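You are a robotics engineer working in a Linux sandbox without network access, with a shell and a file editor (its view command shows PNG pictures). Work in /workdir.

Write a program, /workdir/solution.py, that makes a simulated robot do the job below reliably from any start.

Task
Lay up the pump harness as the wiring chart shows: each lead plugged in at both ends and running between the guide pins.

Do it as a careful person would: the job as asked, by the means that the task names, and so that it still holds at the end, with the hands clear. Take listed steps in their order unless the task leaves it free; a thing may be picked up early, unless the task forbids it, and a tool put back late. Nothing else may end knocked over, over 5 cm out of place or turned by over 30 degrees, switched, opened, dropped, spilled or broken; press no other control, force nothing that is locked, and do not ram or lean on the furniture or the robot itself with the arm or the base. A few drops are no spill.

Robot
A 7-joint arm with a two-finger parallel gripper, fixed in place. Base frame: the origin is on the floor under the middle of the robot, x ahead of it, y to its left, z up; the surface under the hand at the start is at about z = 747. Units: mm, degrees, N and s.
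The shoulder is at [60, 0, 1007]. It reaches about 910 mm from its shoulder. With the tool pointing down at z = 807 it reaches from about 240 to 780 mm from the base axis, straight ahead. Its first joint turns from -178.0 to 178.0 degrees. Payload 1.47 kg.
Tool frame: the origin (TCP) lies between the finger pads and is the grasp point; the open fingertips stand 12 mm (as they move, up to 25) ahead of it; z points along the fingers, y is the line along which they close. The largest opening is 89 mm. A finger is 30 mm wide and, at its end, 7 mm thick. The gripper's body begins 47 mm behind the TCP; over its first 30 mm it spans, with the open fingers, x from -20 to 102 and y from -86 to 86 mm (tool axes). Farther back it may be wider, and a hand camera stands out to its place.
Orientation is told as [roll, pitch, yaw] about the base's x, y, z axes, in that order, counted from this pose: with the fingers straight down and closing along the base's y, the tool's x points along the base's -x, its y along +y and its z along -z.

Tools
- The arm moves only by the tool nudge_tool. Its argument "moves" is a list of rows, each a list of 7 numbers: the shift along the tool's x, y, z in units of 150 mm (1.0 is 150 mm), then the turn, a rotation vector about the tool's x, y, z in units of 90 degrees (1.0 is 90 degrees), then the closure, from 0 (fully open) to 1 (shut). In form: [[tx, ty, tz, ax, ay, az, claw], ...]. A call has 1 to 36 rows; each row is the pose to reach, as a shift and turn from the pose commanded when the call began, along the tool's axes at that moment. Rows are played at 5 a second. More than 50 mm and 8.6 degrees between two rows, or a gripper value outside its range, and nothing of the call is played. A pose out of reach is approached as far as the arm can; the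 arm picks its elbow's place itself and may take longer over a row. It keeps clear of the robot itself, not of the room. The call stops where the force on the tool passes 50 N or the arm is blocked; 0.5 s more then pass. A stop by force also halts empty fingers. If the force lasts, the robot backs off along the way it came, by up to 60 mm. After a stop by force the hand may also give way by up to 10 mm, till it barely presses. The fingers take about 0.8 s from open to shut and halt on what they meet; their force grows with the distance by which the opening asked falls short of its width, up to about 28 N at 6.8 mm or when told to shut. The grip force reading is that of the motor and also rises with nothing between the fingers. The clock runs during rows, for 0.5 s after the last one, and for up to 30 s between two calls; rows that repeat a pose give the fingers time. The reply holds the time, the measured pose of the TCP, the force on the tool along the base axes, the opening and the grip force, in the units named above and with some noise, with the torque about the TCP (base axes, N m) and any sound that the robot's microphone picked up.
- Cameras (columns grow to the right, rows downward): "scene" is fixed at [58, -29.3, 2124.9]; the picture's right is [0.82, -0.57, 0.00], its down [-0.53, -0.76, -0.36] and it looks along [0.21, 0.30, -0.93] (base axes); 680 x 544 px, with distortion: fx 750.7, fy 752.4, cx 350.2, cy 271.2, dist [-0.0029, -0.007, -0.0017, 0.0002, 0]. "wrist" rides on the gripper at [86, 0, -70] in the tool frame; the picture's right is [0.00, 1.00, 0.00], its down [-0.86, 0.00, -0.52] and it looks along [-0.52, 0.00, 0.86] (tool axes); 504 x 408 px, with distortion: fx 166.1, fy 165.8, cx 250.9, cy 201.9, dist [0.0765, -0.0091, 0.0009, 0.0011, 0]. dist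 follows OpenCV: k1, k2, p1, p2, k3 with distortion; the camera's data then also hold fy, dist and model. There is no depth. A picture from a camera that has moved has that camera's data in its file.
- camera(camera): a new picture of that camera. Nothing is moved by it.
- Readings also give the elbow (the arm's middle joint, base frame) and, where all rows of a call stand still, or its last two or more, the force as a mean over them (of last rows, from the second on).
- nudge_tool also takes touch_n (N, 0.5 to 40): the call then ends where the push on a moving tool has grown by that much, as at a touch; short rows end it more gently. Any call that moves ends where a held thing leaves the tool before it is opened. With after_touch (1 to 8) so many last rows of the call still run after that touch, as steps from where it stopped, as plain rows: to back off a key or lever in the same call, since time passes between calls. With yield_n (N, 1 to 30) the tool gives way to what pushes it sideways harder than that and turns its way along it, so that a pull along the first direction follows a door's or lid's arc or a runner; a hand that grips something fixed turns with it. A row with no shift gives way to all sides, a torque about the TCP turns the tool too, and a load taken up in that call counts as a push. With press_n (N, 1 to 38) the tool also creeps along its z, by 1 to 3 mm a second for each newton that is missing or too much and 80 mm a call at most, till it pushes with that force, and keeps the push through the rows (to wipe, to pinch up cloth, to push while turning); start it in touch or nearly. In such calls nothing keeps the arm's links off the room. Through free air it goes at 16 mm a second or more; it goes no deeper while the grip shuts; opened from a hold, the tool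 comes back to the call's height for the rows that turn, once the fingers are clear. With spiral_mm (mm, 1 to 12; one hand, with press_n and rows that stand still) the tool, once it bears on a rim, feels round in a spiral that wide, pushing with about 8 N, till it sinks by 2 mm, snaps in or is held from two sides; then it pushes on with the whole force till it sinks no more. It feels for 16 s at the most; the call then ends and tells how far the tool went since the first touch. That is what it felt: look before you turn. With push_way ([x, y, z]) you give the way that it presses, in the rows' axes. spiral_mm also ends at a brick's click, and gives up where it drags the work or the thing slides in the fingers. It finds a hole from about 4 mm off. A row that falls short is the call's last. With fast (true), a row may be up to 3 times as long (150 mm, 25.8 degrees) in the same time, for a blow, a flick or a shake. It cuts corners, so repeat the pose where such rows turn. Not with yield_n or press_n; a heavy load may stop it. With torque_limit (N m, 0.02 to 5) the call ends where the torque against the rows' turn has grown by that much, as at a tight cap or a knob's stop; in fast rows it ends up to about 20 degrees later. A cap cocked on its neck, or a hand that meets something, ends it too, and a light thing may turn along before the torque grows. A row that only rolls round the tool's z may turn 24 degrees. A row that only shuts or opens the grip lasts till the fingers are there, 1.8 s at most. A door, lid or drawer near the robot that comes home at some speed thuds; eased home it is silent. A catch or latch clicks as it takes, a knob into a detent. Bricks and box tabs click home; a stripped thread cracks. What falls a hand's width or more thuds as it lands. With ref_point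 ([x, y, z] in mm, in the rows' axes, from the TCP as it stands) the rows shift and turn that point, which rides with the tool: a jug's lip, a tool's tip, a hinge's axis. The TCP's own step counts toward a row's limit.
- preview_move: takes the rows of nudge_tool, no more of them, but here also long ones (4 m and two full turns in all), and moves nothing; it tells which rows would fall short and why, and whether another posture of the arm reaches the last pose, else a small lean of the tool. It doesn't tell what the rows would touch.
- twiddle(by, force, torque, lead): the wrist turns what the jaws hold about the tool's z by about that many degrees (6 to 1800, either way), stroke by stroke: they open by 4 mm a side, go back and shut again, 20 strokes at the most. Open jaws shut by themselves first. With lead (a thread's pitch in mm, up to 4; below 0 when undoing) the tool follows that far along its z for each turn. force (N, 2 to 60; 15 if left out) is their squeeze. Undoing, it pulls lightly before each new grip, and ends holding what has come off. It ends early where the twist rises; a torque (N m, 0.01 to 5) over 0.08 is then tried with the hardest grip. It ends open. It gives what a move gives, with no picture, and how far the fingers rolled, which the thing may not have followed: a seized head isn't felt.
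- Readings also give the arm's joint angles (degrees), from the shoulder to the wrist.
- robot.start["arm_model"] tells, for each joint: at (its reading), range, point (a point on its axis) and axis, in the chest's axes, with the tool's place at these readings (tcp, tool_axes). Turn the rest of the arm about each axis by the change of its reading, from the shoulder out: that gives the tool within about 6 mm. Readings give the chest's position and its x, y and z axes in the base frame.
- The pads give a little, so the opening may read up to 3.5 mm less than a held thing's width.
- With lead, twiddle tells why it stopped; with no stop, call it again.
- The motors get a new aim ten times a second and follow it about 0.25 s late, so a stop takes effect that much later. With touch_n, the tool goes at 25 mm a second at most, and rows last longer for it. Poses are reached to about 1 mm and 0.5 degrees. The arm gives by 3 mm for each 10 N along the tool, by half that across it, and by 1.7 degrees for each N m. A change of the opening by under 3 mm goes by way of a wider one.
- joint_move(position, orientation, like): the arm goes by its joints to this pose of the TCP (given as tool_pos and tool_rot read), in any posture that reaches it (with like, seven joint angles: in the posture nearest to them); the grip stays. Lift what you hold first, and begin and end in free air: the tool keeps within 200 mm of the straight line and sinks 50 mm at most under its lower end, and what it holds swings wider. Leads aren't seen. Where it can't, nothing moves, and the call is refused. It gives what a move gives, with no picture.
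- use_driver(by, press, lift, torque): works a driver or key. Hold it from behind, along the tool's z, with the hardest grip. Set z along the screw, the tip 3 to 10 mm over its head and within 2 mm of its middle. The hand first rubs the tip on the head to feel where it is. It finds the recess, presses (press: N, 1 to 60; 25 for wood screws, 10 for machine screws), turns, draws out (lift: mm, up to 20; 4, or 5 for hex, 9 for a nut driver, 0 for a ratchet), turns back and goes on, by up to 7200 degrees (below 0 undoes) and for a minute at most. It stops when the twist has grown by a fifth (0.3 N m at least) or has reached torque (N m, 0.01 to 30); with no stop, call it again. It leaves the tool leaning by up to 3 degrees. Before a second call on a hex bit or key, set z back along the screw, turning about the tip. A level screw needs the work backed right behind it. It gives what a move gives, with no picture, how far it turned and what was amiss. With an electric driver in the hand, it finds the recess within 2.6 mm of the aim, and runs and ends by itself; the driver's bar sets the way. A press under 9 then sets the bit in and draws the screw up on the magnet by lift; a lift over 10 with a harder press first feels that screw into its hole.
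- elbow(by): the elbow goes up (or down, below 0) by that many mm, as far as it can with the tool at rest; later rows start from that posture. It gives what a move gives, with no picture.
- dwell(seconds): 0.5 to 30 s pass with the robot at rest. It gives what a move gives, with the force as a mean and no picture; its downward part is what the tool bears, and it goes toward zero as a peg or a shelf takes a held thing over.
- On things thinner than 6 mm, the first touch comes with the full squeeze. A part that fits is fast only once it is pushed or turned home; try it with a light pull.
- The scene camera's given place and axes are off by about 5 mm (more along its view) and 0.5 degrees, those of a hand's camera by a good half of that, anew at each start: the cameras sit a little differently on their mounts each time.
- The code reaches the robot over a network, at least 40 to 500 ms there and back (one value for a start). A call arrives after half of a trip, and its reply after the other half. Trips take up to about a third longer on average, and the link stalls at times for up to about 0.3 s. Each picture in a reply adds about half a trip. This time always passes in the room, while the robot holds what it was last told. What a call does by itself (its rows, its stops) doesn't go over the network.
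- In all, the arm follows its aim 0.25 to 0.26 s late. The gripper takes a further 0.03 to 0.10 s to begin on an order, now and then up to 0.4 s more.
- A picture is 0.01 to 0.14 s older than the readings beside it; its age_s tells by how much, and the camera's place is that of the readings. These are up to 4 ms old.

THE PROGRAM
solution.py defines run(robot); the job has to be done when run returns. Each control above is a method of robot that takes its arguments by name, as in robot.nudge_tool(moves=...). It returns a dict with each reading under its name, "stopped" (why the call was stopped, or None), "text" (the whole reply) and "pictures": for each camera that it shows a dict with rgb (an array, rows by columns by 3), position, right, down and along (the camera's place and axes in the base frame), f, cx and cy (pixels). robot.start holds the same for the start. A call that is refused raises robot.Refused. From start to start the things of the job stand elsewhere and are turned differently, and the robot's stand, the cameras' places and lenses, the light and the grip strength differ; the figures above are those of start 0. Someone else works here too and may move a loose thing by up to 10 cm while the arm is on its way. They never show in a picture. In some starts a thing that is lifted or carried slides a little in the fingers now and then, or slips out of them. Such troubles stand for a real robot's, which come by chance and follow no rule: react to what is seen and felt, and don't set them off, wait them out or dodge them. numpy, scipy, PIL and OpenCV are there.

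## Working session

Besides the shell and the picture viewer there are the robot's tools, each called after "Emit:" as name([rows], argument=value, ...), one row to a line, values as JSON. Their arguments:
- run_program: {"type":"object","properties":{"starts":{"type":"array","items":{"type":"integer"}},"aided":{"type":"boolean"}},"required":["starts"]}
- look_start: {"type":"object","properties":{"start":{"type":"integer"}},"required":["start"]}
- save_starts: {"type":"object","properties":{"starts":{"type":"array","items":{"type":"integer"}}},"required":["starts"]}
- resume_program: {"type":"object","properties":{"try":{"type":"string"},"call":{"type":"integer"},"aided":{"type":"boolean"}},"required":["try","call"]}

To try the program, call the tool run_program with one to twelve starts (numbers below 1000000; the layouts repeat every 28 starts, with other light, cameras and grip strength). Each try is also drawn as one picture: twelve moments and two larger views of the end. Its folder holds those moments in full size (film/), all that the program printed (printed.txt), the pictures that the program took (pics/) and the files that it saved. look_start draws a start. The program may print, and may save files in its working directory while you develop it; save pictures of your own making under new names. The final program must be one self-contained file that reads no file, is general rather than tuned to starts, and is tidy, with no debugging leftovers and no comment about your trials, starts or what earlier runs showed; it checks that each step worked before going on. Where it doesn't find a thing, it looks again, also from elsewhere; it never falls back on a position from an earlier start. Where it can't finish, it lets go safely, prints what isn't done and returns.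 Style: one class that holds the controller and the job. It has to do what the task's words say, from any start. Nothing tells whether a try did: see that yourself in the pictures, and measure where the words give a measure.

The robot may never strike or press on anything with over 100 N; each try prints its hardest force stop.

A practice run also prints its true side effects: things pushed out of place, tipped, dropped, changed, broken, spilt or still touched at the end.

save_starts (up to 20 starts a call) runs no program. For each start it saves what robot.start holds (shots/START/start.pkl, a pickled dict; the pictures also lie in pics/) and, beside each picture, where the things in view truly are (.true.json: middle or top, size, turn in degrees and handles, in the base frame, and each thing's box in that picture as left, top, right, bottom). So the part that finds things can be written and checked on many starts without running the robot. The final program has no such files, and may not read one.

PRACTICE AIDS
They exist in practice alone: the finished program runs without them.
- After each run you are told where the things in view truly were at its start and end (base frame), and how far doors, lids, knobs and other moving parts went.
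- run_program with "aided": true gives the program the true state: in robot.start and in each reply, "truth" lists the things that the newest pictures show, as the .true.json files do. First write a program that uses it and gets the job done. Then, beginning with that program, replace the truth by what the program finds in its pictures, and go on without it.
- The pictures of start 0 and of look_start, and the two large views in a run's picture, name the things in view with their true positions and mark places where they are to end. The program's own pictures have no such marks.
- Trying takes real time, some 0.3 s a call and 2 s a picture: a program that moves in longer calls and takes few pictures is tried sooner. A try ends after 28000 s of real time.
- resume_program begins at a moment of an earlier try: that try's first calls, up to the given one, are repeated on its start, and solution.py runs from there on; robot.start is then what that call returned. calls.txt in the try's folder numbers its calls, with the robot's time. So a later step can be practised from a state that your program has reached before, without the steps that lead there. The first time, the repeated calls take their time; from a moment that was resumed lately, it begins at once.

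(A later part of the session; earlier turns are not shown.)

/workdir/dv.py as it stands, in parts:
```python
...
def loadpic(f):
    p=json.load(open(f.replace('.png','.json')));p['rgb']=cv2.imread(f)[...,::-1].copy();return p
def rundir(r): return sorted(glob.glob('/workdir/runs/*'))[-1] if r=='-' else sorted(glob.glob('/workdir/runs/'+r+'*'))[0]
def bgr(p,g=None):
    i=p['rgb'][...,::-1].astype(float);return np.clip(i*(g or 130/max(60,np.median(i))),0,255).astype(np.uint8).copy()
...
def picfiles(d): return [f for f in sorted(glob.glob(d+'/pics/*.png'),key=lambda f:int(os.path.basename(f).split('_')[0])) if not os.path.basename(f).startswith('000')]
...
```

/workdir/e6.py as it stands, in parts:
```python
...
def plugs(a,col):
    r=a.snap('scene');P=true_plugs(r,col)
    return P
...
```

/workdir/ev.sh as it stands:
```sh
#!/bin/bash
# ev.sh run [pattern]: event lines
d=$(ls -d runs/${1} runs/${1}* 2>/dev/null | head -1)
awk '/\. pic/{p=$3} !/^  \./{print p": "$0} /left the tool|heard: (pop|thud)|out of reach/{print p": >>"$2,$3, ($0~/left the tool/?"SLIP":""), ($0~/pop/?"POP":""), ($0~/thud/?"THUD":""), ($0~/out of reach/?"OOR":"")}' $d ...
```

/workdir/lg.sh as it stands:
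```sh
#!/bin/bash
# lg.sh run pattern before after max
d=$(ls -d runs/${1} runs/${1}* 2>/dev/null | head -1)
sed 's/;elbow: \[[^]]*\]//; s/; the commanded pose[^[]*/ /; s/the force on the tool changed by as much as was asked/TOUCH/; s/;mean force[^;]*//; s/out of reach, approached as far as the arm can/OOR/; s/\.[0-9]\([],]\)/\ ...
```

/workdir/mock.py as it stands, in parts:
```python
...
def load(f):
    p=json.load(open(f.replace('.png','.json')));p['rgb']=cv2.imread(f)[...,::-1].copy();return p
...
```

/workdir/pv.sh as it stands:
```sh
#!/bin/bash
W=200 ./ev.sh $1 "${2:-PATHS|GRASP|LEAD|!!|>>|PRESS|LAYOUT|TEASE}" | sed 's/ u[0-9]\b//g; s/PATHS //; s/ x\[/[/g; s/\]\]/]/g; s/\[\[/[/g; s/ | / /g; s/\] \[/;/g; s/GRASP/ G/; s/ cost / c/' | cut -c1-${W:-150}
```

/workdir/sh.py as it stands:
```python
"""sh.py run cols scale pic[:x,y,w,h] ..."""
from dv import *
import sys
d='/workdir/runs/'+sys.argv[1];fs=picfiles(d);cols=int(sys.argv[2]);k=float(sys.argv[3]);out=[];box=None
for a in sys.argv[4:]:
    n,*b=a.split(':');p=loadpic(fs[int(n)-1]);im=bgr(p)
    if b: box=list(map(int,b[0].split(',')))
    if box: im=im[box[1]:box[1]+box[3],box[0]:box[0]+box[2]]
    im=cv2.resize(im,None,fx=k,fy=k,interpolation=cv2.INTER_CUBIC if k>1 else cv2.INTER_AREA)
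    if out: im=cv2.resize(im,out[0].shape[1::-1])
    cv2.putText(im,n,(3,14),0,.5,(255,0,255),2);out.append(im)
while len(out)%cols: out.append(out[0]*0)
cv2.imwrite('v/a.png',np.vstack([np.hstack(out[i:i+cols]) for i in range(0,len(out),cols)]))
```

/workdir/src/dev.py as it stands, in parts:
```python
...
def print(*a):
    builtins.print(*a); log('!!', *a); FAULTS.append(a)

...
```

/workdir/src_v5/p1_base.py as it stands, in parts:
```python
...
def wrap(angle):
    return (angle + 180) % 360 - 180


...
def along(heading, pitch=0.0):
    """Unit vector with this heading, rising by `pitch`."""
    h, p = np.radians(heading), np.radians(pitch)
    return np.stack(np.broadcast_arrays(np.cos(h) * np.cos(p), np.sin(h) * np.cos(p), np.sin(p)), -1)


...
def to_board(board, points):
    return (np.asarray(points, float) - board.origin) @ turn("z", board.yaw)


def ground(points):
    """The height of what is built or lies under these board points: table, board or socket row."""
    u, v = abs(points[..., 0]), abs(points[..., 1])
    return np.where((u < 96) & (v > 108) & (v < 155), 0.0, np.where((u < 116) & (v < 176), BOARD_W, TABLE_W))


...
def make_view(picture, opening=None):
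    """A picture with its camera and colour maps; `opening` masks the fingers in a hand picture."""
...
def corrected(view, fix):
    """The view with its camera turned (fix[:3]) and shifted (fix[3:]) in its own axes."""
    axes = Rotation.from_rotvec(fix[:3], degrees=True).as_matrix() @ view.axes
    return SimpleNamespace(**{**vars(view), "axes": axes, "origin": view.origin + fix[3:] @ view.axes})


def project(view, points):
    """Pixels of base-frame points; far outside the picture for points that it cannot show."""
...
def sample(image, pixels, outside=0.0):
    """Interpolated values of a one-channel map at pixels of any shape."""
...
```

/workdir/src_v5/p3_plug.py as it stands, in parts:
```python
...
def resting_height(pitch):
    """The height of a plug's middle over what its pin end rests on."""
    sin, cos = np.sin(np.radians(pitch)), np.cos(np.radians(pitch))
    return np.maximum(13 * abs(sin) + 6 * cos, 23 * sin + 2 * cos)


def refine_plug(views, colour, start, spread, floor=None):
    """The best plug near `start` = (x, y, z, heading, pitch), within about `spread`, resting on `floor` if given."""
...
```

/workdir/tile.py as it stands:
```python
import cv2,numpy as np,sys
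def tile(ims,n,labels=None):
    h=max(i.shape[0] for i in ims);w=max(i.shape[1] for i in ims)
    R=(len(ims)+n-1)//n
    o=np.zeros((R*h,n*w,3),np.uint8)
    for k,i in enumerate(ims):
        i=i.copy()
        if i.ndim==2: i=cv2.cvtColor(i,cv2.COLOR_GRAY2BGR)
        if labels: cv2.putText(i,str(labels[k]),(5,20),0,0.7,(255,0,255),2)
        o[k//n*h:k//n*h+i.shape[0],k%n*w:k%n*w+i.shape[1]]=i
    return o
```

```bash
cd /workdir; for s in 31 35 41 50; do echo "== $s"; W=125 ./pv.sh 028_start$s; done
```

```text
== 31
13: LEAD blue
32: blu:450[156 -29]
32:  G 450 192 [144.5 32 -20.5 1 ] h 134 t 0 r -2.0 c9.2
32: !! the fingers did not close on the cable alone
39: blu:450[158 -29]
39:  G 450 258 [151.7 -21 -16.3 0.9] h -124 t 0 r 10.0 c11.6
47: blu:448[69 -2]
47:  G 448 214 [ 49.8 -34.6 -16.4 1 ] h 28 t 0 r 0.0 c2.7
55: blu:450[8 1]
61: LEAD red
80: red:456[113 7] blu:452[8 1]
80:  G 456 218 [113.9 -25.6 -4.4 1 ] h 73 t 4 r 0.0 c-0.6
88: red:458[4 -2] blu:450[-3 -6] u12
94: LEAD black
117: LAYOUT False
131: LAYOUT False
140: !! black: the plug lies too awkwardly to grip
154: TEASE 30 0
154:  G 466 30 [-71.9 203.7 -12.9 0.7] h 86 t -13 r 0.0 c4.7
166: !! black: the plug lies too awkwardly to grip
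183: TEASE 110 0
183:  G 464 110 [-53.2 126.7 2.9 0.8] h -56 t 0 r 0.0 c2.7
199: red:456[6 -1] blu:452[-1 -9] u10 bla:462[36 27]
199:  G 462 216 [20.7 57.7 1.7 0.7] h -29 t -25 r 0.0 c9.0
207: red:452[7 -5] blu:454[2 -4] bla:460[7 2]
213: LEAD yellow
232: red:454[7 -8] blu:454[10 -13] yel:450[74 40] bla:464[7 1]
232:  G 450 194 [ 85.9 -17.8 37.6 0.9] h -63 t -2 r 0.0 c-0.0
240: red:456[6 -4] blu:456[8 -8] yel:450[8 9] bla:458[2 1]
240: LEAD green
259: red:454[6 -6] blu:454[-3 -4] u12 yel:450[8 9] gre:456[115 49] bla:458[4 2]
259:  G 456 248 [130.1 22.7 42.1 0.7] h -104 t 9 r 0.0 c5.3
267: red:456[-2 -7] blu:454[-5 -7] u26 yel:454[9 -10] gre:456[9 -1] bla:466[9 -16]
274: red:456[-2 -8] blu:454[-6 -7] u20 yel:454[8 -9] gre:456[8 0] bla:464[11 -12]
274: !! 5 of 5 leads are plugged in and run between the guide pins
== 35
13: LEAD blue
32: blu:452[163 -30]
32:  G 452 198 [152.7 30.6 -16.5 0.9] h 138 t 0 r -4.0 c12.9
40: blu:452[7 -8]
46: LEAD black
76: !! black: the plug lies too awkwardly to grip
90: TEASE 30 0
90:  G 462 78 [-26.3 144.8 4.4 0.8] h -65 t 0 r 0.0 c12.3
102: !! black: the plug lies too awkwardly to grip
119: TEASE 110 0
119:  G 462 110 [-17.4 114.5 29.8 0.8] h -43 t 25 r 0.0 c5.7
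131: !! black: the plug lies too awkwardly to grip
148: TEASE 60 0
148:  G 460 58 [-53.9 146 5.2 0.8] h -82 t 0 r 0.0 c7.8
157: !! black: the plug lies too awkwardly to grip
171: TEASE 170 0
171:  G 458 162 [18.3 88.8 69 0.8] h -32 t 24 r 0.0 c4.1
205: blu:450[9 -9]
211: LEAD yellow
230: blu:452[9 -6] yel:450[55 27]
230:  G 450 186 [ 62.9 -15.5 20.1 1 ] h -65 t -22 r 0.0 c2.3
238: blu:454[9 -12] yel:450[3 -12]
241: LEAD red
260: red:456[126 16] blu:452[10 -10] yel:450[3 -11]
260:  G 456 214 [123.3 -18 6.3 0.9] h 69 t 14 r 0.0 c2.2
268: red:456[2 -1] blu:450[12 -8] yel:450[5 -11]
268: LEAD green
287: red:458[3 -1] blu:452[9 -11] yel:452[4 -13] gre:458[115 55]
287:  G 458 248 [131.9 29.3 57.8 0.7] h -97 t -9 r 0.0 c4.9
295: red:456[-4 -7] blu:452[4 -5] yel:458[6 -18] gre:454[8 -3]
302: red:460[-4 -8] blu:452[4 -6] yel:462[11 -8] gre:454[8 -3]
302: LEAD black
414: TEASE 30 74.0
414:  G 376 66 [-128 14.4 -12.7 0.7] h -95 t 0 r 0.0 c28.4
445: TEASE 110 30.0
445:  G 420 122 [-5.8 85.1 87.1 0.8] h -49 t 15 r 0.0 c8.4
== 41
13: LEAD blue
32: blu:450[160 -29]
32:  G 450 192 [151 34.6 -17.1 1 ] h 131 t 0 r -8.0 c11.2
40: blu:448[12 -11] u10
46: LEAD red
65: red:458[-60 13] blu:446[15 -10] u24
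65:  G 458 220 [-35.7 49.9 -15.9 0.9] h 22 t 0 r 0.0 c4.8
73: red:456[-6 -7] blu:430[26 0] u46
73:  G 430 262 [ 35.7 -25.7 10 0.9] h -22 t 0 r 0.0 c14.7
81: red:456[-3 -13] blu:448[14 -1] u22
87: LEAD green
106: red:458[-4 -11] blu:456[12 -10] gre:460[114 44]
106:  G 460 250 [131.7 28.7 45 0.7] h 80 t 7 r 0.0 c4.8
114: red:466[5 -14] blu:452[10 -11] gre:458[0 -5]
120: LEAD yellow
139: red:460[3 -11] blu:450[10 -10] yel:450[74 63] gre:456[1 -5]
139:  G 450 194 [ 87.2 -16.6 64 0.8] h -57 t 4 r 0.0 c1.7
147: red:468[1 -5] blu:454[9 -7] yel:452[9 1] gre:458[9 -4] u10
147: LEAD black
178: red:462[-2 -1] blu:454[9 -7] u12 yel:454[9 -1] gre:458[9 -4] bla:458[50 75]
178:  G 458 258 [73.6 19.1 77.2 0.7] h 49 t 3 r 0.0 c3.7
186: red:460[-3 -10] blu:448[12 -7] u24 yel:450[2 -5] gre:456[9 -4] bla:458[7 -5]
193: red:468[3 -15] blu:450[9 -8] u26 yel:450[2 -5] gre:456[9 -3] bla:458[6 -5]
193: !! 5 of 5 leads are plugged in and run between the guide pins
== 50
13: LEAD blue
32: blu:450[163 -29]
32:  G 450 192 [151.3 38 -18.2 0.9] h 136 t 0 r -6.0 c12.0
40: blu:454[12 -17]
46: LEAD red
65: red:458[124 20] blu:454[12 -16]
65:  G 458 228 [114.7 -18.2 13 0.9] h 49 t 10 r -2.0 c5.3
73: red:458[2 -1] blu:450[12 -14] u12
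79: LEAD black
102: LAYOUT False
118: red:454[2 -1] blu:450[12 -14] bla:462[33 33]
118:  G 462 212 [ 8.8 57.1 2 0.9] h -4 t -16 r 0.0 c5.7
126: red:460[1 -6] blu:452[12 -13] bla:460[6 -2]
132: LEAD yellow
151: red:458[-3 -2] blu:454[12 -13] yel:448[24 23] bla:462[5 -2]
151:  G 448 246 [ 3.8 -59.2 -8 0.9] h 13 t -20 r 0.0 c10.4
151: >>561 1168s SLIP 
159: red:460[-3 1] blu:452[12 -14] yel:450[45 16] bla:468[7 -5]
159:  G 450 172 [48.1 6.7 27.7 0.9] h -101 t -25 r 0.0 c29.0
167: red:464[-6 -5] blu:454[12 -16] yel:450[5 3] bla:412[-5 32]
167:  G 412 178 [-13.5 32.2 24.1 0.8] h -75 t -25 r 0.0 c9.7
175: red:458[-8 4] blu:452[9 -10] yel:450[58 0] bla:414[9 -5]
175:  G 450 180 [62.8 13.3 13.7 1 ] h -89 t -25 r 0.0 c3.9
183: red:462[4 -2] blu:452[12 -10] u12 yel:452[-5 -12] bla:456[17 -1]
183: LEAD green
202: red:462[4 -1] blu:454[14 -16] u14 yel:452[-4 -11] gre:460[115 65] bla:416[18 -1]
202:  G 460 250 [132 26.1 72.6 0.7] h -100 t -20 r 0.0 c6.7
210: red:462[5 -12] blu:452[9 -6] yel:456[-5 -15] gre:458[5 -6] bla:458[29 2]
210:  G 458 282 [ 48.1 -11.8 20.1 0.9] h 275 t -24 r 0.0 c17.9
210: !! the fingers did not close on the cable alone
217: red:462[-1 -7] blu:452[9 -5] yel:454[-5 -13] gre:454[5 -4] bla:456[24 -3]
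217:  G 456 274 [ 41.4 -17.7 13.9 1 ] h 80 t 13 r 0.0 c29.9
217: !! the fingers did not close on the cable alone
224: red:464[0 4] blu:452[9 -6] yel:458[-5 -16] gre:456[4 -3] bla:398[20 -4]
224:  G 398 130 [ 0.3 62 39.9 0.7] h -47 t -25 r 0.0 c59.1
232: red:460[-2 1] blu:456[9 -8] yel:458[-6 -12] gre:450[5 11] u14 bla:460[26 -6]
239: red:458[0 -4] blu:452[11 -10] yel:458[-5 -13] gre:440[-12 16] bla:456[25 -6]
239:  G 456 264 [ 40.6 -24.6 13.2 1 ] h 74 t 25 r 0.0 c38.6
239: !! the fingers did not close on the cable alone
246: red:466[1 -4] blu:458[12 -11] yel:456[-5 -11] gre:440[-12 10] bla:460[24 -9]
246:  G 460 272 [ 40.4 -21.4 11.5 0.9] h 76 t 19 r 0.0 c44.2
254: red:460[-7 1] blu:454[10 -10] yel:452[-4 -13] gre:452[3 -3] bla:422[33 14]
254:  G 422 174 [27.5 33.3 37.9 1 ] h -65 t -25 r 0.0 c29.4
262: red:462[-5 -2] blu:450[12 -5] u20 yel:444[-1 1] gre:444[7 -7] bla:416[9 -2]
262: !! 5 of 5 leads are plugged in and run between the guide pins
```

```bash
cd /workdir && W=140 ./ev.sh 028_start35 | awk -F: '$1>=46 && $1<=205' | grep -v PATHS; W=140 ./ev.sh 028_start31 | awk -F: '$1>=94 && $1<=145'; python3 sh.py 028_start35 4 .75 56 73 75 76 101 102 131 157
```

```text
46: LEAD black
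49: PLUG black fit 0.49 at [-120 242 -30] h 14 p 12
52: PLUG black fit 0.49 at [-120 242 -30] h 14 p 12
55: PLUG black fit 0.53 at [-119 245 -29] h 4 p 7
58: PLUG black fit 0.56 at [-122 246 -30] h -14 p 20
61: PLUG black fit 0.66 at [-121 242 -28] h 24 p 14
64: PLUG black fit 0.63 at [-112 200 -28] h 9 p 0
64: DEPTH 3.9 3.9 0.0 5
64: SPOT [-49 282 -28]
67: PLUG black fit 0.46 at [-60 229 -27] h -68 p 24
70: PLUG black fit 0.57 at [-60 228 -26] h -80 p -27
73: PLUG black fit 0.64 at [-60 230 -26] h -72 p 29
76: PLUG black fit 0.73 at [-60 230 -29] h -73 p 29
76: !! black: the plug lies too awkwardly to grip
83: PLUG black fit 0.60 at [-59 227 -27] h -81 p -29
83: SPOT [-66 251 -28]
90: TEASE 30 0
90: GRASP 462 78 [-26.3 144.8 4.4 0.8] h -65 t 0 r 0.0 cost 12.3
96: PLUG black fit 0.57 at [-72 211 -24] h -79 p -20
99: PLUG black fit 0.65 at [-74 215 -25] h -60 p 40
102: PLUG black fit 0.73 at [-74 215 -28] h -69 p 32
102: !! black: the plug lies too awkwardly to grip
109: PLUG black fit 0.57 at [-72 212 -25] h -81 p -27
112: PLUG black fit 0.65 at [-74 215 -23] h -60 p 42
112: SPOT [-66 251 -28]
119: TEASE 110 0
119: GRASP 462 110 [-17.4 114.5 29.8 0.8] h -43 t 25 r 0.0 cost 5.7
122: PLUG black fit 0.45 at [-56 213 -25] h -87 p 22
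125: PLUG black fit 0.54 at [-56 213 -23] h -96 p -13
128: PLUG black fit 0.60 at [-56 216 -28] h -87 p 39
131: PLUG black fit 0.72 at [-56 217 -29] h -94 p 30
131: !! black: the plug lies too awkwardly to grip
135: PLUG black fit 0.45 at [-56 214 -24] h -107 p -21
138: PLUG black fit 0.57 at [-56 212 -24] h -96 p -12
141: PLUG black fit 0.59 at [-56 217 -27] h -91 p 28
141: SPOT [-66 251 -28]
148: TEASE 60 0
148: GRASP 460 58 [-53.9 146 5.2 0.8] h -82 t 0 r 0.0 cost 7.8
154: PLUG black fit 0.62 at [-68 207 -26] h -83 p -23
157: PLUG black fit 0.71 at [-68 210 -28] h -76 p 29
157: !! black: the plug lies too awkwardly to grip
161: PLUG black fit 0.46 at [-70 209 -29] h -71 p 20
164: PLUG black fit 0.61 at [-68 207 -27] h -83 p -22
164: SPOT [-66 251 -28]
171: TEASE 170 0
171: GRASP 458 162 [18.3 88.8 69 0.8] h -32 t 24 r 0.0 cost 4.1
180: PLUG black fit 0.48 at [ 4 -163 -18] h -84 p -14
183: PLUG black fit 0.48 at [ 4 -163 -18] h -84 p -14
186: PLUG black fit 0.48 at [ 4 -163 -18] h -84 p -14
189: PLUG black fit 0.48 at [ 4 -163 -18] h -84 p -14
192: PLUG black fit 0.48 at [ 4 -163 -18] h -84 p -14
195: PLUG black fit 0.48 at [ 4 -163 -18] h -84 p -14
198: PLUG black fit 0.10 at [ 2 -151 -17] h 96 p 42
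94: LEAD black
97: PLUG black fit 0.55 at [-172 230 -30] h 10 p 18
100: PLUG black fit 0.55 at [-172 230 -30] h 10 p 18
103: PLUG black fit 0.61 at [-171 232 -29] h -3 p 20
106: PLUG black fit 0.69 at [-167 187 -27] h 5 p 0
106: DEPTH 3.9 3.9 0.0 5
106: SPOT [-49 282 -28]
109: PLUG black fit 0.51 at [-34 237 -26] h -73 p 23
112: PLUG black fit 0.67 at [-33 236 -25] h -80 p -15
115: PLUG black fit 0.73 at [-33 239 -27] h -79 p 30
115: DEPTH 1.9 1.9 0.0 5
117: LAYOUT False
117: SPOT [-66 251 -28]
120: PLUG black fit 0.47 at [-73 249 -27] h -97 p 18
123: PLUG black fit 0.56 at [-72 250 -25] h -92 p 41
126: PLUG black fit 0.60 at [-72 253 -27] h -92 p 26
129: PLUG black fit 0.76 at [-71 252 -27] h -98 p 31
129: DEPTH 1.7 1.7 0.0 5
131: LAYOUT False
131: SPOT [-66 251 -28]
134: PLUG black fit 0.48 at [-69 250 -27] h -88 p 19
137: PLUG black fit 0.60 at [-67 247 -25] h -99 p -18
140: PLUG black fit 0.74 at [-66 251 -28] h -97 p 28
140: !! black: the plug lies too awkwardly to grip
144: PLUG black fit 0.47 at [-69 250 -27] h -91 p 17
```

View /workdir/v/a.png

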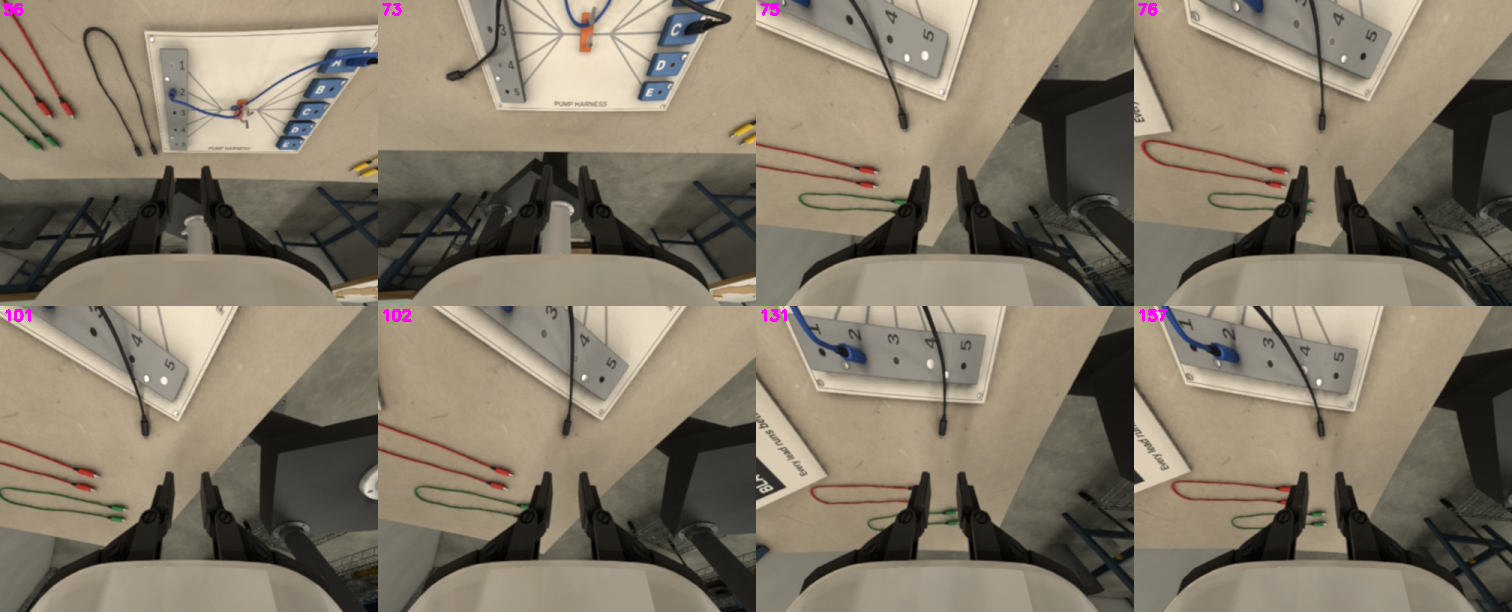

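```bash
cd /workdir && cat dv.py | head -40; for r in 028_start31 028_start35 028_start41 028_start50; do echo == $r; grep -B0 -E '^PLUG black' runs/$r/log.txt | grep ERR | awk '$4>0.62' | sed 's/PLUG black //; s/  */ /g' | tail -12; done
```

```text
import glob,json,pickle,time
for f in sorted(glob.glob('/workdir/src/p[1-4]*.py')): exec(compile(open(f).read(),f,'exec'))
from tile import tile
def loadpic(f):
    p=json.load(open(f.replace('.png','.json')));p['rgb']=cv2.imread(f)[...,::-1].copy();return p
def rundir(r): return sorted(glob.glob('/workdir/runs/*'))[-1] if r=='-' else sorted(glob.glob('/workdir/runs/'+r+'*'))[0]
def bgr(p,g=None):
    i=p['rgb'][...,::-1].astype(float);return np.clip(i*(g or 130/max(60,np.median(i))),0,255).astype(np.uint8).copy()
def plot_cells(C,paths=None,k=1.6):
    BG={'red':(0,0,255),'blue':(255,80,0),'yellow':(0,220,220),'green':(0,200,0),'black':(200,200,200)}
    top=np.zeros((int(460*k),int(460*k),3),np.uint8);side=np.zeros((int(230*k),int(460*k),3),np.uint8);end=side.copy()
    T=lambda p:(int((230-p[1])*k),int((220-p[0])*k));S=lambda p:(int((230-p[1])*k),int((185-p[2])*k));E=lambda p:(int((240+p[0])*k),int((185-p[2])*k))
    for c,(cells,s) in C.items():
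        for i in np.argsort(s):
            q=tuple(int(x*min(1,(s[i]-.3)/.6)) for x in BG[c])
            for im,F in((top,T),(side,S),(end,E)):cv2.circle(im,F(cells[i]),2,q,-1)
    for c,p in (paths or {}).items():
        if p is not None:
            for im,F in((top,T),(side,S),(end,E)):cv2.polylines(im,[np.array([F(x) for x in p])],False,BG[c] if not C else (255,255,255),2 if not C else 1)
    for s in SOCKETS.values():cv2.circle(top,T(s),5,(255,0,255),1)
    for u in(-13,13):
        cv2.circle(top,T([u,0,0]),5,(0,140,255),1);cv2.polylines(end,[np.array([E([u,0,-17]),E([u,0,10]),E([u*.4,0,23.5]),E([u*1.2,0,35])])],False,(0,140,255),1)
    cv2.line(side,S([0,175,-21]),S([0,-175,-21]),(90,90,90));cv2.line(end,E([115,175,-21]),E([-115,-175,-21]),(90,90,90))
    return np.hstack([top,np.vstack([side,end])[:top.shape[0]]])
import os
def picfiles(d): return [f for f in sorted(glob.glob(d+'/pics/*.png'),key=lambda f:int(os.path.basename(f).split('_')[0])) if not os.path.basename(f).startswith('000')]
def survey(run,i,N=7):
    d=rundir(run);board,fix,old,pic=pickle.load(open(sorted(glob.glob(d+'/paths*.pkl'))[i],'rb'))[:4]
    fs=picfiles(d)[pic-N:pic];P=[loadpic(f) for f in fs]
    return board,old,P,[corrected(make_view(p,26),fix) for p in P]
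== 028_start31
fit 0.63 at [-171. 186. -30.] h 15 p 20 ERR along -4.7 side 0.0 z -2.6 head 10 tilt 90
fit 0.63 at [-171. 186. -30.] h 15 p 20 ERR along -4.7 side 0.0 z -2.6 head 10 tilt 90
fit 0.63 at [-171. 186. -30.] h 15 p 20 ERR along -4.7 side 0.0 z -2.6 head 10 tilt 90
fit 0.69 at [-167. 187. -27.] h 5 p 0 ERR along -0.6 side 0.2 z 0.0 head -0 tilt 90
fit 0.67 at [-33. 236. -25.] h -80 p -15 ERR along 1.0 side -0.7 z -0.7 head 88 tilt 74
fit 0.73 at [-33. 239. -27.] h -79 p 30 ERR along -1.7 side -0.0 z -2.7 head 89 tilt 74
fit 0.76 at [-71. 252. -27.] h -98 p 31 ERR along -1.3 side -0.8 z -2.7 head 16 tilt 74
fit 0.74 at [-66. 251. -28.] h -97 p 28 ERR along -1.4 side -0.3 z -3.5 head 11 tilt 76
fit 0.63 at [-69. 245. -21.] h -86 p 37 ERR along -0.2 side -0.5 z 3.9 head 21 tilt 76
fit 0.74 at [-70. 248. -28.] h -92 p 30 ERR along -2.6 side -1.2 z -3.9 head 15 tilt 76
fit 0.75 at [-71. 229. -27.] h -102 p 31 ERR along -2.2 side -0.3 z -3.3 head 16 tilt 72
== 028_start35
fit 0.67 at [-113. 199. -28.] h 22 p 16 ERR along -1.5 side -1.1 z -0.5 head 13 tilt 90
fit 0.66 at [-121. 242. -28.] h 24 p 14 ERR along -2.8 side -0.7 z -0.2 head 15 tilt 90
fit 0.63 at [-112. 200. -28.] h 9 p 0 ERR along -0.4 side -0.5 z 0.3 head -0 tilt 90
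fit 0.64 at [-60. 230. -26.] h -72 p 29 ERR along -2.1 side -0.2 z -0.9 head -11 tilt 78
fit 0.73 at [-60. 230. -29.] h -73 p 29 ERR along -2.3 side -0.6 z -4.1 head -12 tilt 78
fit 0.65 at [-74. 215. -25.] h -60 p 40 ERR along -3.0 side -0.9 z -0.9 head -26 tilt 75
fit 0.73 at [-74. 215. -28.] h -69 p 32 ERR along -3.0 side -1.1 z -4.1 head -35 tilt 75
fit 0.65 at [-74. 215. -23.] h -60 p 42 ERR along -3.1 side -0.8 z 0.9 head -26 tilt 75
fit 0.72 at [-56. 217. -29.] h -94 p 30 ERR along -1.7 side -0.4 z -3.9 head 15 tilt 77
fit 0.71 at [-68. 210. -28.] h -76 p 29 ERR along -1.2 side -0.9 z -3.1 head 90 tilt 75
== 028_start41
fit 0.69 at [-70. 269. -29.] h -36 p 17 ERR along -0.5 side 1.5 z -1.4 head -10 tilt 90
fit 0.68 at [-84. 216. -27.] h -25 p 0 ERR along 2.6 side 0.1 z 0.1 head -0 tilt 90
fit 0.66 at [-60. 239. -28.] h -70 p 24 ERR along -2.1 side 1.0 z -1.5 head -8 tilt 85
fit 0.70 at [-59. 235. -26.] h -68 p 7 ERR along 2.4 side 0.3 z 0.5 head -6 tilt 85
== 028_start50
fit 0.69 at [-162. 187. -28.] h 0 p 0 ERR along 0.7 side -0.2 z 0.0 head 0 tilt 90
fit 0.76 at [-41. 237. -27.] h -75 p 28 ERR along -1.6 side -0.7 z -2.9 head -89 tilt 75
fit 0.77 at [-71. 252. -26.] h -97 p 27 ERR along -1.0 side -0.1 z -1.7 head 12 tilt 75
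```

```bash
cd /workdir && cat > t22.py <<'EOF'
from dv import *
import sys,glob
out=[]
for run,pic in [a.split(':') for a in sys.argv[1:]]:
    d=rundir(run) if callable(globals().get('rundir')) else 'runs/'+run
    board,fix,colour,plug,n,pic,T=pickle.load(open('runs/%s/meas%03d.pkl'%(run,int(pic)),'rb'))
    fs=picfiles('/workdir/runs/'+run);t=min(T,key=lambda t:np.linalg.norm(plug.centre-t['centre']))
    row=[]
    for f in fs[pic-n:pic]:
        p=loadpic(f);v=corrected(make_view(p,26),fix);c=project(v,np.array(t['centre'])).round().astype(int)
        sl=np.s_[max(c[1]-26,0):c[1]+26,max(c[0]-26,0):c[0]+26]
        a=cv2.resize(np.clip(bgr(p)[sl]*1.5,0,255).astype(np.uint8),(234,234),interpolation=cv2.INTER_CUBIC);b=cv2.resize((v.plastic[colour][sl]*255).astype(np.uint8),(234,234),interpolation=cv2.INTER_NEAREST)
        row+=[a,cv2.cvtColor(b,cv2.COLOR_GRAY2BGR)]
    out.append(np.hstack(row))
cv2.imwrite('v/a.png',np.vstack(out))
EOF
ls runs/028_start50/meas*; python3 t22.py 028_start35:76 028_start31:115 028_start50:100 026_start46:64
```

```text
runs/028_start50/meas019.pkl
runs/028_start50/meas025.pkl
runs/028_start50/meas052.pkl
runs/028_start50/meas058.pkl
runs/028_start50/meas091.pkl
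runs/028_start50/meas100.pkl
runs/028_start50/meas111.pkl
runs/028_start50/meas138.pkl
runs/028_start50/meas144.pkl
runs/028_start50/meas189.pkl
runs/028_start50/meas195.pkl
```

View /workdir/v/a.png

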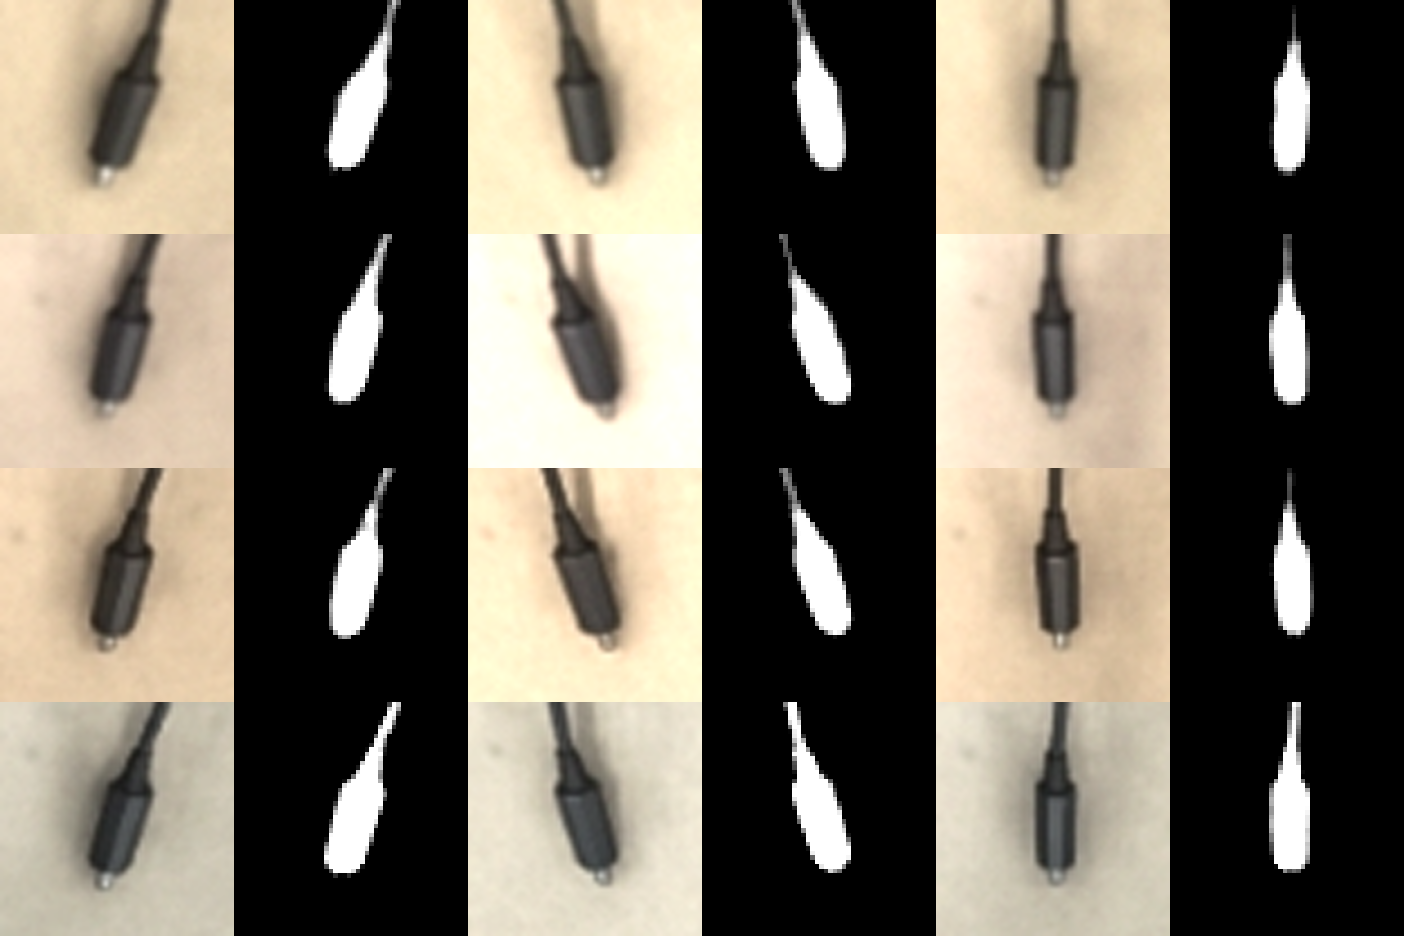

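```bash
cd /workdir && cat > t23.py <<'EOF'
"""dataset of plug close-ups with truth"""
from dv import *
D=[]
for f in sorted(glob.glob('runs/02[3-9]*/meas*.pkl')+glob.glob('runs/03*/meas*.pkl')):
    d=os.path.dirname(f)
    if not os.path.exists(d+'/pics'): d='data/'+os.path.basename(d)
    board,fix,colour,plug,n,pic,T=pickle.load(open(f,'rb'))
    fs=picfiles(d)
    if not T or len(fs)<pic: continue
    t=min(T,key=lambda t:np.linalg.norm(plug.centre-t['centre']))
    if np.linalg.norm(plug.centre-t['centre'])>15: continue
    D.append(dict(run=os.path.basename(d),pic=pic,board=board,fix=fix,colour=colour,plug=plug,files=fs[pic-n:pic],centre=np.array(t['centre']),pitch=90-t.get('tilt',90),yaw=t.get('yaw')))
pickle.dump(D,open('data/plugs.pkl','wb'))
from collections import Counter
print(len(D),Counter(d['colour'] for d in D),Counter(d['run'] for d in D))
print(sorted((round(d['pitch']),round(to_board(d['board'],d['centre'])[2]+33.5,1)) for d in D if abs(d['pitch'])>1))
EOF
python3 t23.py
```

```text
218 Counter({'black': 62, 'red': 44, 'green': 41, 'blue': 36, 'yellow': 35}) Counter({'024_start6': 14, '028_start31': 14, '028_start35': 14, '025_start38': 13, '026_start29': 13, '026_start38': 13, '024_start1': 12, '025_start47': 12, '024_start10': 11, '024_start16': 11, '028_start50': 11, '024_start19': 10, '024_start4': 10, '025_start29': 10, '025_start34': 10, '026_start46': 10, '028_start41': 10, '026_start49': 7, '023_start1': 2, '023_start10': 2, '023_start16': 2, '023_start4': 2, '023_start44': 2, '023_start6': 2, '023_start47': 1})
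[(-3, np.float64(10.1)), (-2, np.float64(38.7)), (2, np.float64(5.8)), (2, np.float64(5.9)), (2, np.float64(6.9)), (2, np.float64(7.1)), (3, np.float64(7.3)), (4, np.float64(7.1)), (5, np.float64(6.9)), (5, np.float64(7.0)), (5, np.float64(7.1)), (6, np.float64(6.8)), (6, np.float64(7.1)), (7, np.float64(7.7)), (7, np.float64(7.8)), (7, np.float64(8.1)), (8, np.float64(7.6)), (8, np.float64(7.6)), (8, np.float64(7.7)), (8, np.float64(7.9)), (8, np.float64(8.0)), (8, np.float64(8.1)), (9, np.float64(7.6)), (9, np.float64(8.0)), (10, np.float64(7.6)), (10, np.float64(7.9)), (10, np.float64(8.0)), (10, np.float64(8.1)), (10, np.float64(8.7)), (11, np.float64(7.7)), (11, np.float64(8.4)), (12, np.float64(8.7)), (12, np.float64(8.8)), (12, np.float64(9.1)), (13, np.float64(8.7)), (13, np.float64(8.7)), (13, np.float64(8.7)), (13, np.float64(8.9)), (13, np.float64(9.0)), (13, np.float64(9.1)), (14, np.float64(8.6)), (14, np.float64(8.7)), (14, np.float64(8.9)), (14, np.float64(8.9)), (14, np.float64(8.9)), (14, np.float64(9.0)), (14, np.float64(9.0)), (14, np.float64(9.0)), (14, np.float64(9.0)), (14, np.float64(9.8)), (14, np.float64(10.0)), (15, np.float64(8.7)), (15, np.float64(9.0)), (15, np.float64(9.0)), (15, np.float64(9.4)), (15, np.float64(9.4)), (15, np.float64(9.7)), (15, np.float64(9.7)), (15, np.float64(9.7)), (15, np.float64(9.7)), (16, np.float64(8.9)), (16, np.float64(9.0)), (16, np.float64(9.0)), (16, np.float64(9.1)), (16, np.float64(9.6)), (16, np.float64(9.9)), (16, np.float64(10.1)), (16, np.float64(10.3)), (17, np.float64(9.6)), (17, np.float64(9.7)), (17, np.float64(9.7)), (17, np.float64(9.7)), (17, np.float64(9.7)), (17, np.float64(9.8)), (17, np.float64(9.9)), (17, np.float64(10.1)), (17, np.float64(10.1)), (17, np.float64(10.1)), (17, np.float64(10.1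)), (18, np.float64(9.6)), (18, np.float64(9.6)), (18, np.float64(9.7)), (18, np.float64(9.9)), (18, np.float64(10.0)), (18, np.float64(10.0)), (18, np.float64(10.0)), (19, np.float64(9.6)), (19, np.float64(9.7)), (19, np.float64(9.8)), (19, np.float64(9.9)), (19, np.float64(10.3)), (20, np.float64(10.0)), (20, np.float64(10.0)), (20, np.float64(10.1)), (20, np.float64(10.1)), (20, np.float64(10.4)), (20, np.float64(11.3)), (21, np.float64(9.6)), (21, np.float64(9.8)), (21, np.float64(11.4)), (22, np.float64(10.4)), (22, np.float64(10.7)), (22, np.float64(11.3)), (23, np.float64(10.9)), (23, np.float64(11.3)), (24, np.float64(10.6)), (24, np.float64(10.7)), (24, np.float64(10.9)), (24, np.float64(10.9)), (24, np.float64(11.3)), (24, np.float64(11.3)), (25, np.float64(11.3)), (26, np.float64(10.8)), (26, np.float64(11.7)), (26, np.float64(11.9)), (27, np.float64(11.6)), (27, np.float64(12.3))]
```

```bash
cd /workdir && cat > t24.py <<'EOF'
from dv import *
import sys
D=pickle.load(open('data/plugs.pkl','rb'))
def views_of(d): return [corrected(make_view(loadpic(f),26),d['fix']) for f in d['files']]
def old(views,colour,plug,board):
    fits=[]
    for heading in (plug.heading, plug.heading + 180):
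        floor = board.origin[2] + ground(to_board(board, plug.centre - 18 * along(heading)))
        flat = refine_plug(views, colour, [*plug.centre, heading, 0], [3, 3, 0, 8, 0], floor)
        resting = refine_plug(views, colour, [*plug.centre, heading, plug.pitch], [3, 3, 0, 8, 14], floor)
        free = refine_plug(views, colour, [*plug.centre, heading, plug.pitch], [3, 3, 4, 8, 14])
        fits += [(flat.fit + .06, flat), (resting.fit + .03, resting), (free.fit, free)]
        best = max(fits, key=lambda entry: entry[0] + min(entry[1].pitch + 10, 0) / 200)[1]
        if best.fit > .78: break
    return best
def errs(d,q):
    e=q.centre-d['centre'];h=wrap(2*(q.heading-d['yaw']-90))/2 if d['pitch']<1 else np.nan
    return [e@along(q.heading),e@along(q.heading+90),e[2],q.pitch-d['pitch'],h,q.fit]
def report(E):
    E=np.array(E)
    for name,sel in (('col flat',lambda d:d['colour']!='black' and d['pitch']<3),('col tilt',lambda d:d['colour']!='black' and d['pitch']>=3),('blk flat',lambda d:d['colour']=='black' and d['pitch']<3),('blk tilt',lambda d:d['colour']=='black' and d['pitch']>=3)):
        m=np.array([sel(d) for d in D[:len(E)]]);x=E[m]
        print(name,m.sum(),'mean',np.nanmean(x,0).round(1),'sd',np.nanstd(x,0).round(1),'max',np.nanmax(abs(x),0).round(1)[:5],'minfit %.2f'%x[:,5].min())
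if __name__=='__main__':
    import warnings;warnings.simplefilter('ignore')
    for d in D: d['old']=old(views_of(d),d['colour'],d['plug'],d['board'])
    pickle.dump(D,open('data/plugs.pkl','wb'));report([errs(d,d['old']) for d in D])
EOF
time python3 t24.py
```

```text
col flat 74 mean [-0.6 -0.1  0.  -0.2 -0.5  1. ] sd [0.5 0.5 0.3 0.8 3.2 0. ] max [ 1.8  1.5  1.1  6.  25.4] minfit 0.90
col tilt 82 mean [-0.4 -0.   0.9  4.3  nan  0.9] sd [0.6 0.5 0.7 2.2 nan 0. ] max [ 1.7  1.1  2.7 10.8  nan] minfit 0.85
blk flat 33 mean [0.2 0.  0.1 1.8 1.3 0.7] sd [1.1 0.8 1.1 5.6 4.2 0.2] max [ 3.   2.5  5.  24.  18.4] minfit 0.26
blk tilt 29 mean [-1.  -0.2 -1.7  9.6  nan  0.8] sd [1.5 0.6 2.  6.  nan 0.1] max [ 3.4  1.2  4.1 17.1  nan] minfit 0.70
real	1m25.832s
user	1m18.934s
sys	0m2.873s
```

```bash
cd /workdir && cat > t25.py <<'EOF'
from t24 import *
import warnings;warnings.simplefilter('ignore')
def pale_of(view):
    r,b=view.tint[...,0],view.tint[...,1]
    return np.exp(view.light-(r+b)/3+np.minimum(np.minimum(r,b),0))
def outline_fit(views,centres,axes,R=6.2,D_=1.0,mode=0):
    total=0
    for view in views:
        sight=centres-view.origin
        side=np.cross(axes,sight);side/=np.linalg.norm(side,axis=1,keepdims=True)
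        up=np.cross(side,axes)      # radial, away from the camera
        lean=np.sign((axes*sight).sum(1))[:,None,None]
        def edge(s,radius,angle,normal):
            s,radius,angle=np.broadcast_arrays(*(np.asarray(x,float) for x in (s,radius,angle)))
            radial=np.cos(np.radians(angle))[:,None]*side[:,None]+np.sin(np.radians(angle))[:,None]*up[:,None]*lean
            p=centres[:,None]+s[:,None]*axes[:,None]+radius[:,None]*radial
            n=D_*(radial if normal==0 else normal*axes[:,None])
            return (sample(view.pale,project(view,p+n))-sample(view.pale,project(view,p-n))).sum(1)
        s=np.tile([-11,-7.5,-4,0,4,7.5,11],2);a=np.repeat([0,180],7)
        total=total+edge(s,R,a,0)
        total=total+edge(np.tile([16,19,22],2),np.tile(BOOT,2),np.repeat([0,180],3),0)
        total=total+edge(-13,R,[40,60,120,140],-1)+edge(13,R,[-30,-150],1)*SH
    return total/len(views)/26
BOOT=[3.4,3.0,2.6];SH=1
def polish(views,start,spread,floor=None,**kw):
    best,spread=np.array(start,float),np.array(spread,float)
    for batch in np.random.default_rng(0).normal(size=(8,200,5)):
        trials=best+batch*spread
        if floor is not None: trials[:,2]=floor+resting_height(trials[:,4])
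        fit=outline_fit(views,trials[:,:3],along(trials[:,3],trials[:,4]),**kw)
        elite=trials[np.argsort(-fit)[:20]];best,spread=elite.mean(0),.8*elite.std(0)+.25*spread
    return SimpleNamespace(centre=best[:3],heading=wrap(best[3]),pitch=best[4],fit=float(outline_fit(views,best[None,:3],along(best[3],best[4])[None],**kw)[0]))
if __name__=='__main__':
    V=[]
    for d in D:
        vs=views_of(d)
        V.append([SimpleNamespace(pale=pale_of(v).astype(np.float32),**{k:getattr(v,k) for k in('origin','axes','focal','centre','dist')}) for v in vs])
    for name,kw in (('free',{}),('free d1.4',dict(D_=1.4)),('free R6',dict(R=5.9))):
        print(name);report([errs(d,polish(v,[*d['old'].centre,d['old'].heading,d['old'].pitch],[1.2,1.2,2,4,8],**kw)) for d,v in zip(D,V)])
    print('rest');report([errs(d,polish(v,[*d['old'].centre,d['old'].heading,d['old'].pitch],[1.2,1.2,2,4,8],d['board'].origin[2]+ground(to_board(d['board'],d['old'].centre-18*along(d['old'].heading))))) for d,v in zip(D,V)])
EOF
time python3 t25.py
```

```text
free
col flat 74 mean [-0.1 -0.1  0.8  0.8 -0.4  0.3] sd [0.5 0.5 0.7 2.1 3.6 0. ] max [ 1.2  1.4  2.1  9.4 29.4] minfit 0.15
col tilt 82 mean [-0.3 -0.1  0.6  1.1  nan  0.2] sd [0.7 0.5 0.7 1.4 nan 0. ] max [2.5 1.1 1.8 7.  nan] minfit 0.14
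blk flat 33 mean [-0.1  0.1  0.9  0.2  0.2  0.3] sd [0.7 0.6 0.6 2.2 1.3 0.1] max [2.2 1.3 3.  9.8 6.1] minfit 0.17
blk tilt 29 mean [-0.  -0.2  0.8  0.6  nan  0.3] sd [0.7 0.6 0.5 0.6 nan 0.1] max [1.6 1.1 1.9 2.2 nan] minfit 0.19
free d1.4
col flat 74 mean [-0.1 -0.1  0.7  0.  -0.4  0.3] sd [0.5 0.5 0.6 2.2 3.6 0. ] max [ 1.2  1.4  1.9 10.5 29.1] minfit 0.19
col tilt 82 mean [-0.5 -0.1  0.5  0.6  nan  0.3] sd [0.7 0.5 0.5 1.1 nan 0.1] max [2.1 1.  1.7 5.  nan] minfit 0.18
blk flat 33 mean [-0.1  0.   0.8 -0.4  0.2  0.4] sd [0.7 0.6 0.6 2.3 1.2 0.1] max [2.  1.2 2.7 8.9 5.5] minfit 0.21
blk tilt 29 mean [-0.  -0.2  0.8  0.4  nan  0.4] sd [0.6 0.6 0.5 0.6 nan 0. ] max [1.4 1.1 1.8 1.7 nan] minfit 0.26
free R6
col flat 74 mean [-0.1 -0.1  0.9  0.6 -0.3  0.3] sd [0.5 0.5 0.8 2.2 3.4 0. ] max [ 1.2  1.4  2.2  7.6 27.4] minfit 0.15
col tilt 82 mean [-0.4 -0.1  0.9  0.4  nan  0.2] sd [0.7 0.5 0.7 1.6 nan 0. ] max [2.6 1.2 2.2 7.1 nan] minfit 0.14
blk flat 33 mean [-0.   0.1  1.2 -0.5  0.2  0.3] sd [0.7 0.6 0.6 2.2 1.3 0.1] max [2.1 1.2 3.  9.1 5.9] minfit 0.17
blk tilt 29 mean [-0.1 -0.2  1.2 -0.1  nan  0.3] sd [0.7 0.6 0.5 0.5 nan 0. ] max [1.6 1.1 2.2 1.6 nan] minfit 0.20
rest
col flat 74 mean [-0.3 -0.1  0.5  2.1 -0.4  0.3] sd [0.5 0.5 0.3 1.8 3.7 0. ] max [ 1.4  1.4  1.4 11.3 30.1] minfit 0.15
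col tilt 82 mean [-0.5 -0.1  0.3  1.9  nan  0.2] sd [0.7 0.5 0.4 0.9 nan 0. ] max [2.5 1.1 1.5 3.8 nan] minfit 0.14
blk flat 33 mean [-0.2  0.   0.6  1.5  0.3  0.3] sd [0.7 0.6 0.4 2.4 1.2 0.1] max [1.6 1.1 1.9 9.7 5.8] minfit 0.17
blk tilt 29 mean [-0.2 -0.2  0.4  2.1  nan  0.3] sd [0.6 0.6 0.4 0.8 nan 0. ] max [1.6 1.1 1.1 4.  nan] minfit 0.19
real	0m50.607s
user	0m49.349s
sys	0m0.594s
```

```bash
cd /workdir && cat > t26.py <<'EOF'
from dv import *
import sys
run=sys.argv[1];board,fix=pickle.load(open(sorted(glob.glob('runs/%s/paths*.pkl'%run))[0],'rb'))[:2]
fs=picfiles('/workdir/runs/'+run);P=np.array(eval(sys.argv[2]),float);out=[]
print(to_board(board,P).round())
for n in sys.argv[3:]:
    p=loadpic(fs[int(n)-1]);v=corrected(make_view(p,26),fix);c=project(v,P).round().astype(int)
    if not(30<c[0]<474 and 30<c[1]<378): print(n,'out');continue
    sl=np.s_[c[1]-30:c[1]+30,c[0]-30:c[0]+30]
    a=cv2.resize(np.clip(bgr(p)[sl]*1.2,0,255).astype(np.uint8),(180,180),interpolation=cv2.INTER_CUBIC);b=cv2.resize((v.plastic['black'][sl]*255).astype(np.uint8),(180,180),interpolation=cv2.INTER_NEAREST)
    cv2.putText(a,n,(3,14),0,.5,(255,0,255),2);out.append(np.vstack([a,cv2.cvtColor(b,cv2.COLOR_GRAY2BGR)]))
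cv2.imwrite('v/a.png',np.hstack(out))
EOF
python3 t26.py 028_start35 "[326,286,746]" 175 176 177 178 179 180 181 182 183 184 185
```

```text
[-142.   72.  -28.]
185 out
```

View /workdir/v/a.png

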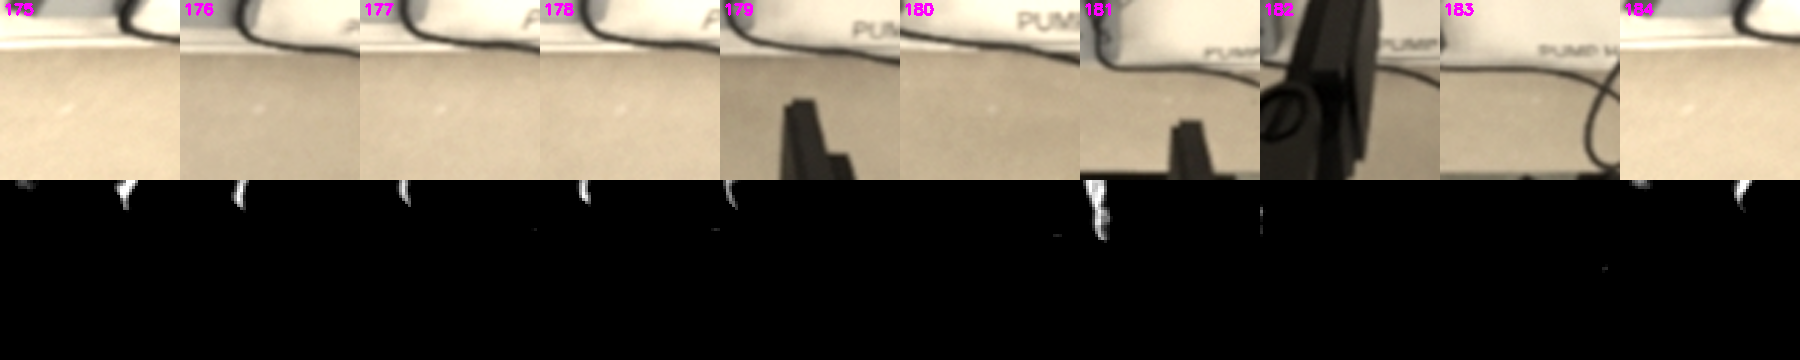

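```bash
cd /workdir && python3 sh.py 028_start35 3 1 176 182 183 && W=200 ./lg.sh 028_start35 'TEASE 170' 0 10 1
```

```text
TEASE 170 0
GRASP 458 162 [18.3 88.8 69.   0] h -32 t 24 r 0.0 cost 4.1
  . 507 920s 13  P: [428 277 948];F: [-0 0 -0];op: 25.9 [20 -11 12 137 24 39 -55]
  . 508 923s 13  P: [407 406 893];F: [0 0 -0];op: 25.9 [16 10 38 126 -40 34 71]
  . 509 924s 2  P: [407 406 893];F: [-0 -0 0];op: 18.1 [16 10 38 126 -40 34 71]
  . 510 927s 10 {'touch_n': 5.0} P: [420 409 855];F: [0 -0 0];op: 18.1 [18 17 34 124 -49 32 77]
  . 511 929s 2  P: [420 409 855];F: [0 -0 -0];op: 2.6 [18 17 34 124 -49 32 77]
  . 512 943s 36 {'touch_n': 4} P: [403 357 878];F: [-0 -0 0];op: 2.6 [13 13 35 119 -10 51 88]
  . 513 945s 3 {'touch_n': 4} P: [404 359 849];F: [0 0 0];op: 2.6 [12 17 36 120 -14 47 91]
  . 514 946s 2 {'touch_n': 4} P: [403 359 843];F: [-0 -0 0];op: 2.6 [12 18 36 120 -14 46 92]
  . 515 947s 2  P: [403 359 843];F: [0 0 0];op: 18.1 [12 18 36 120 -14 46 92]
```

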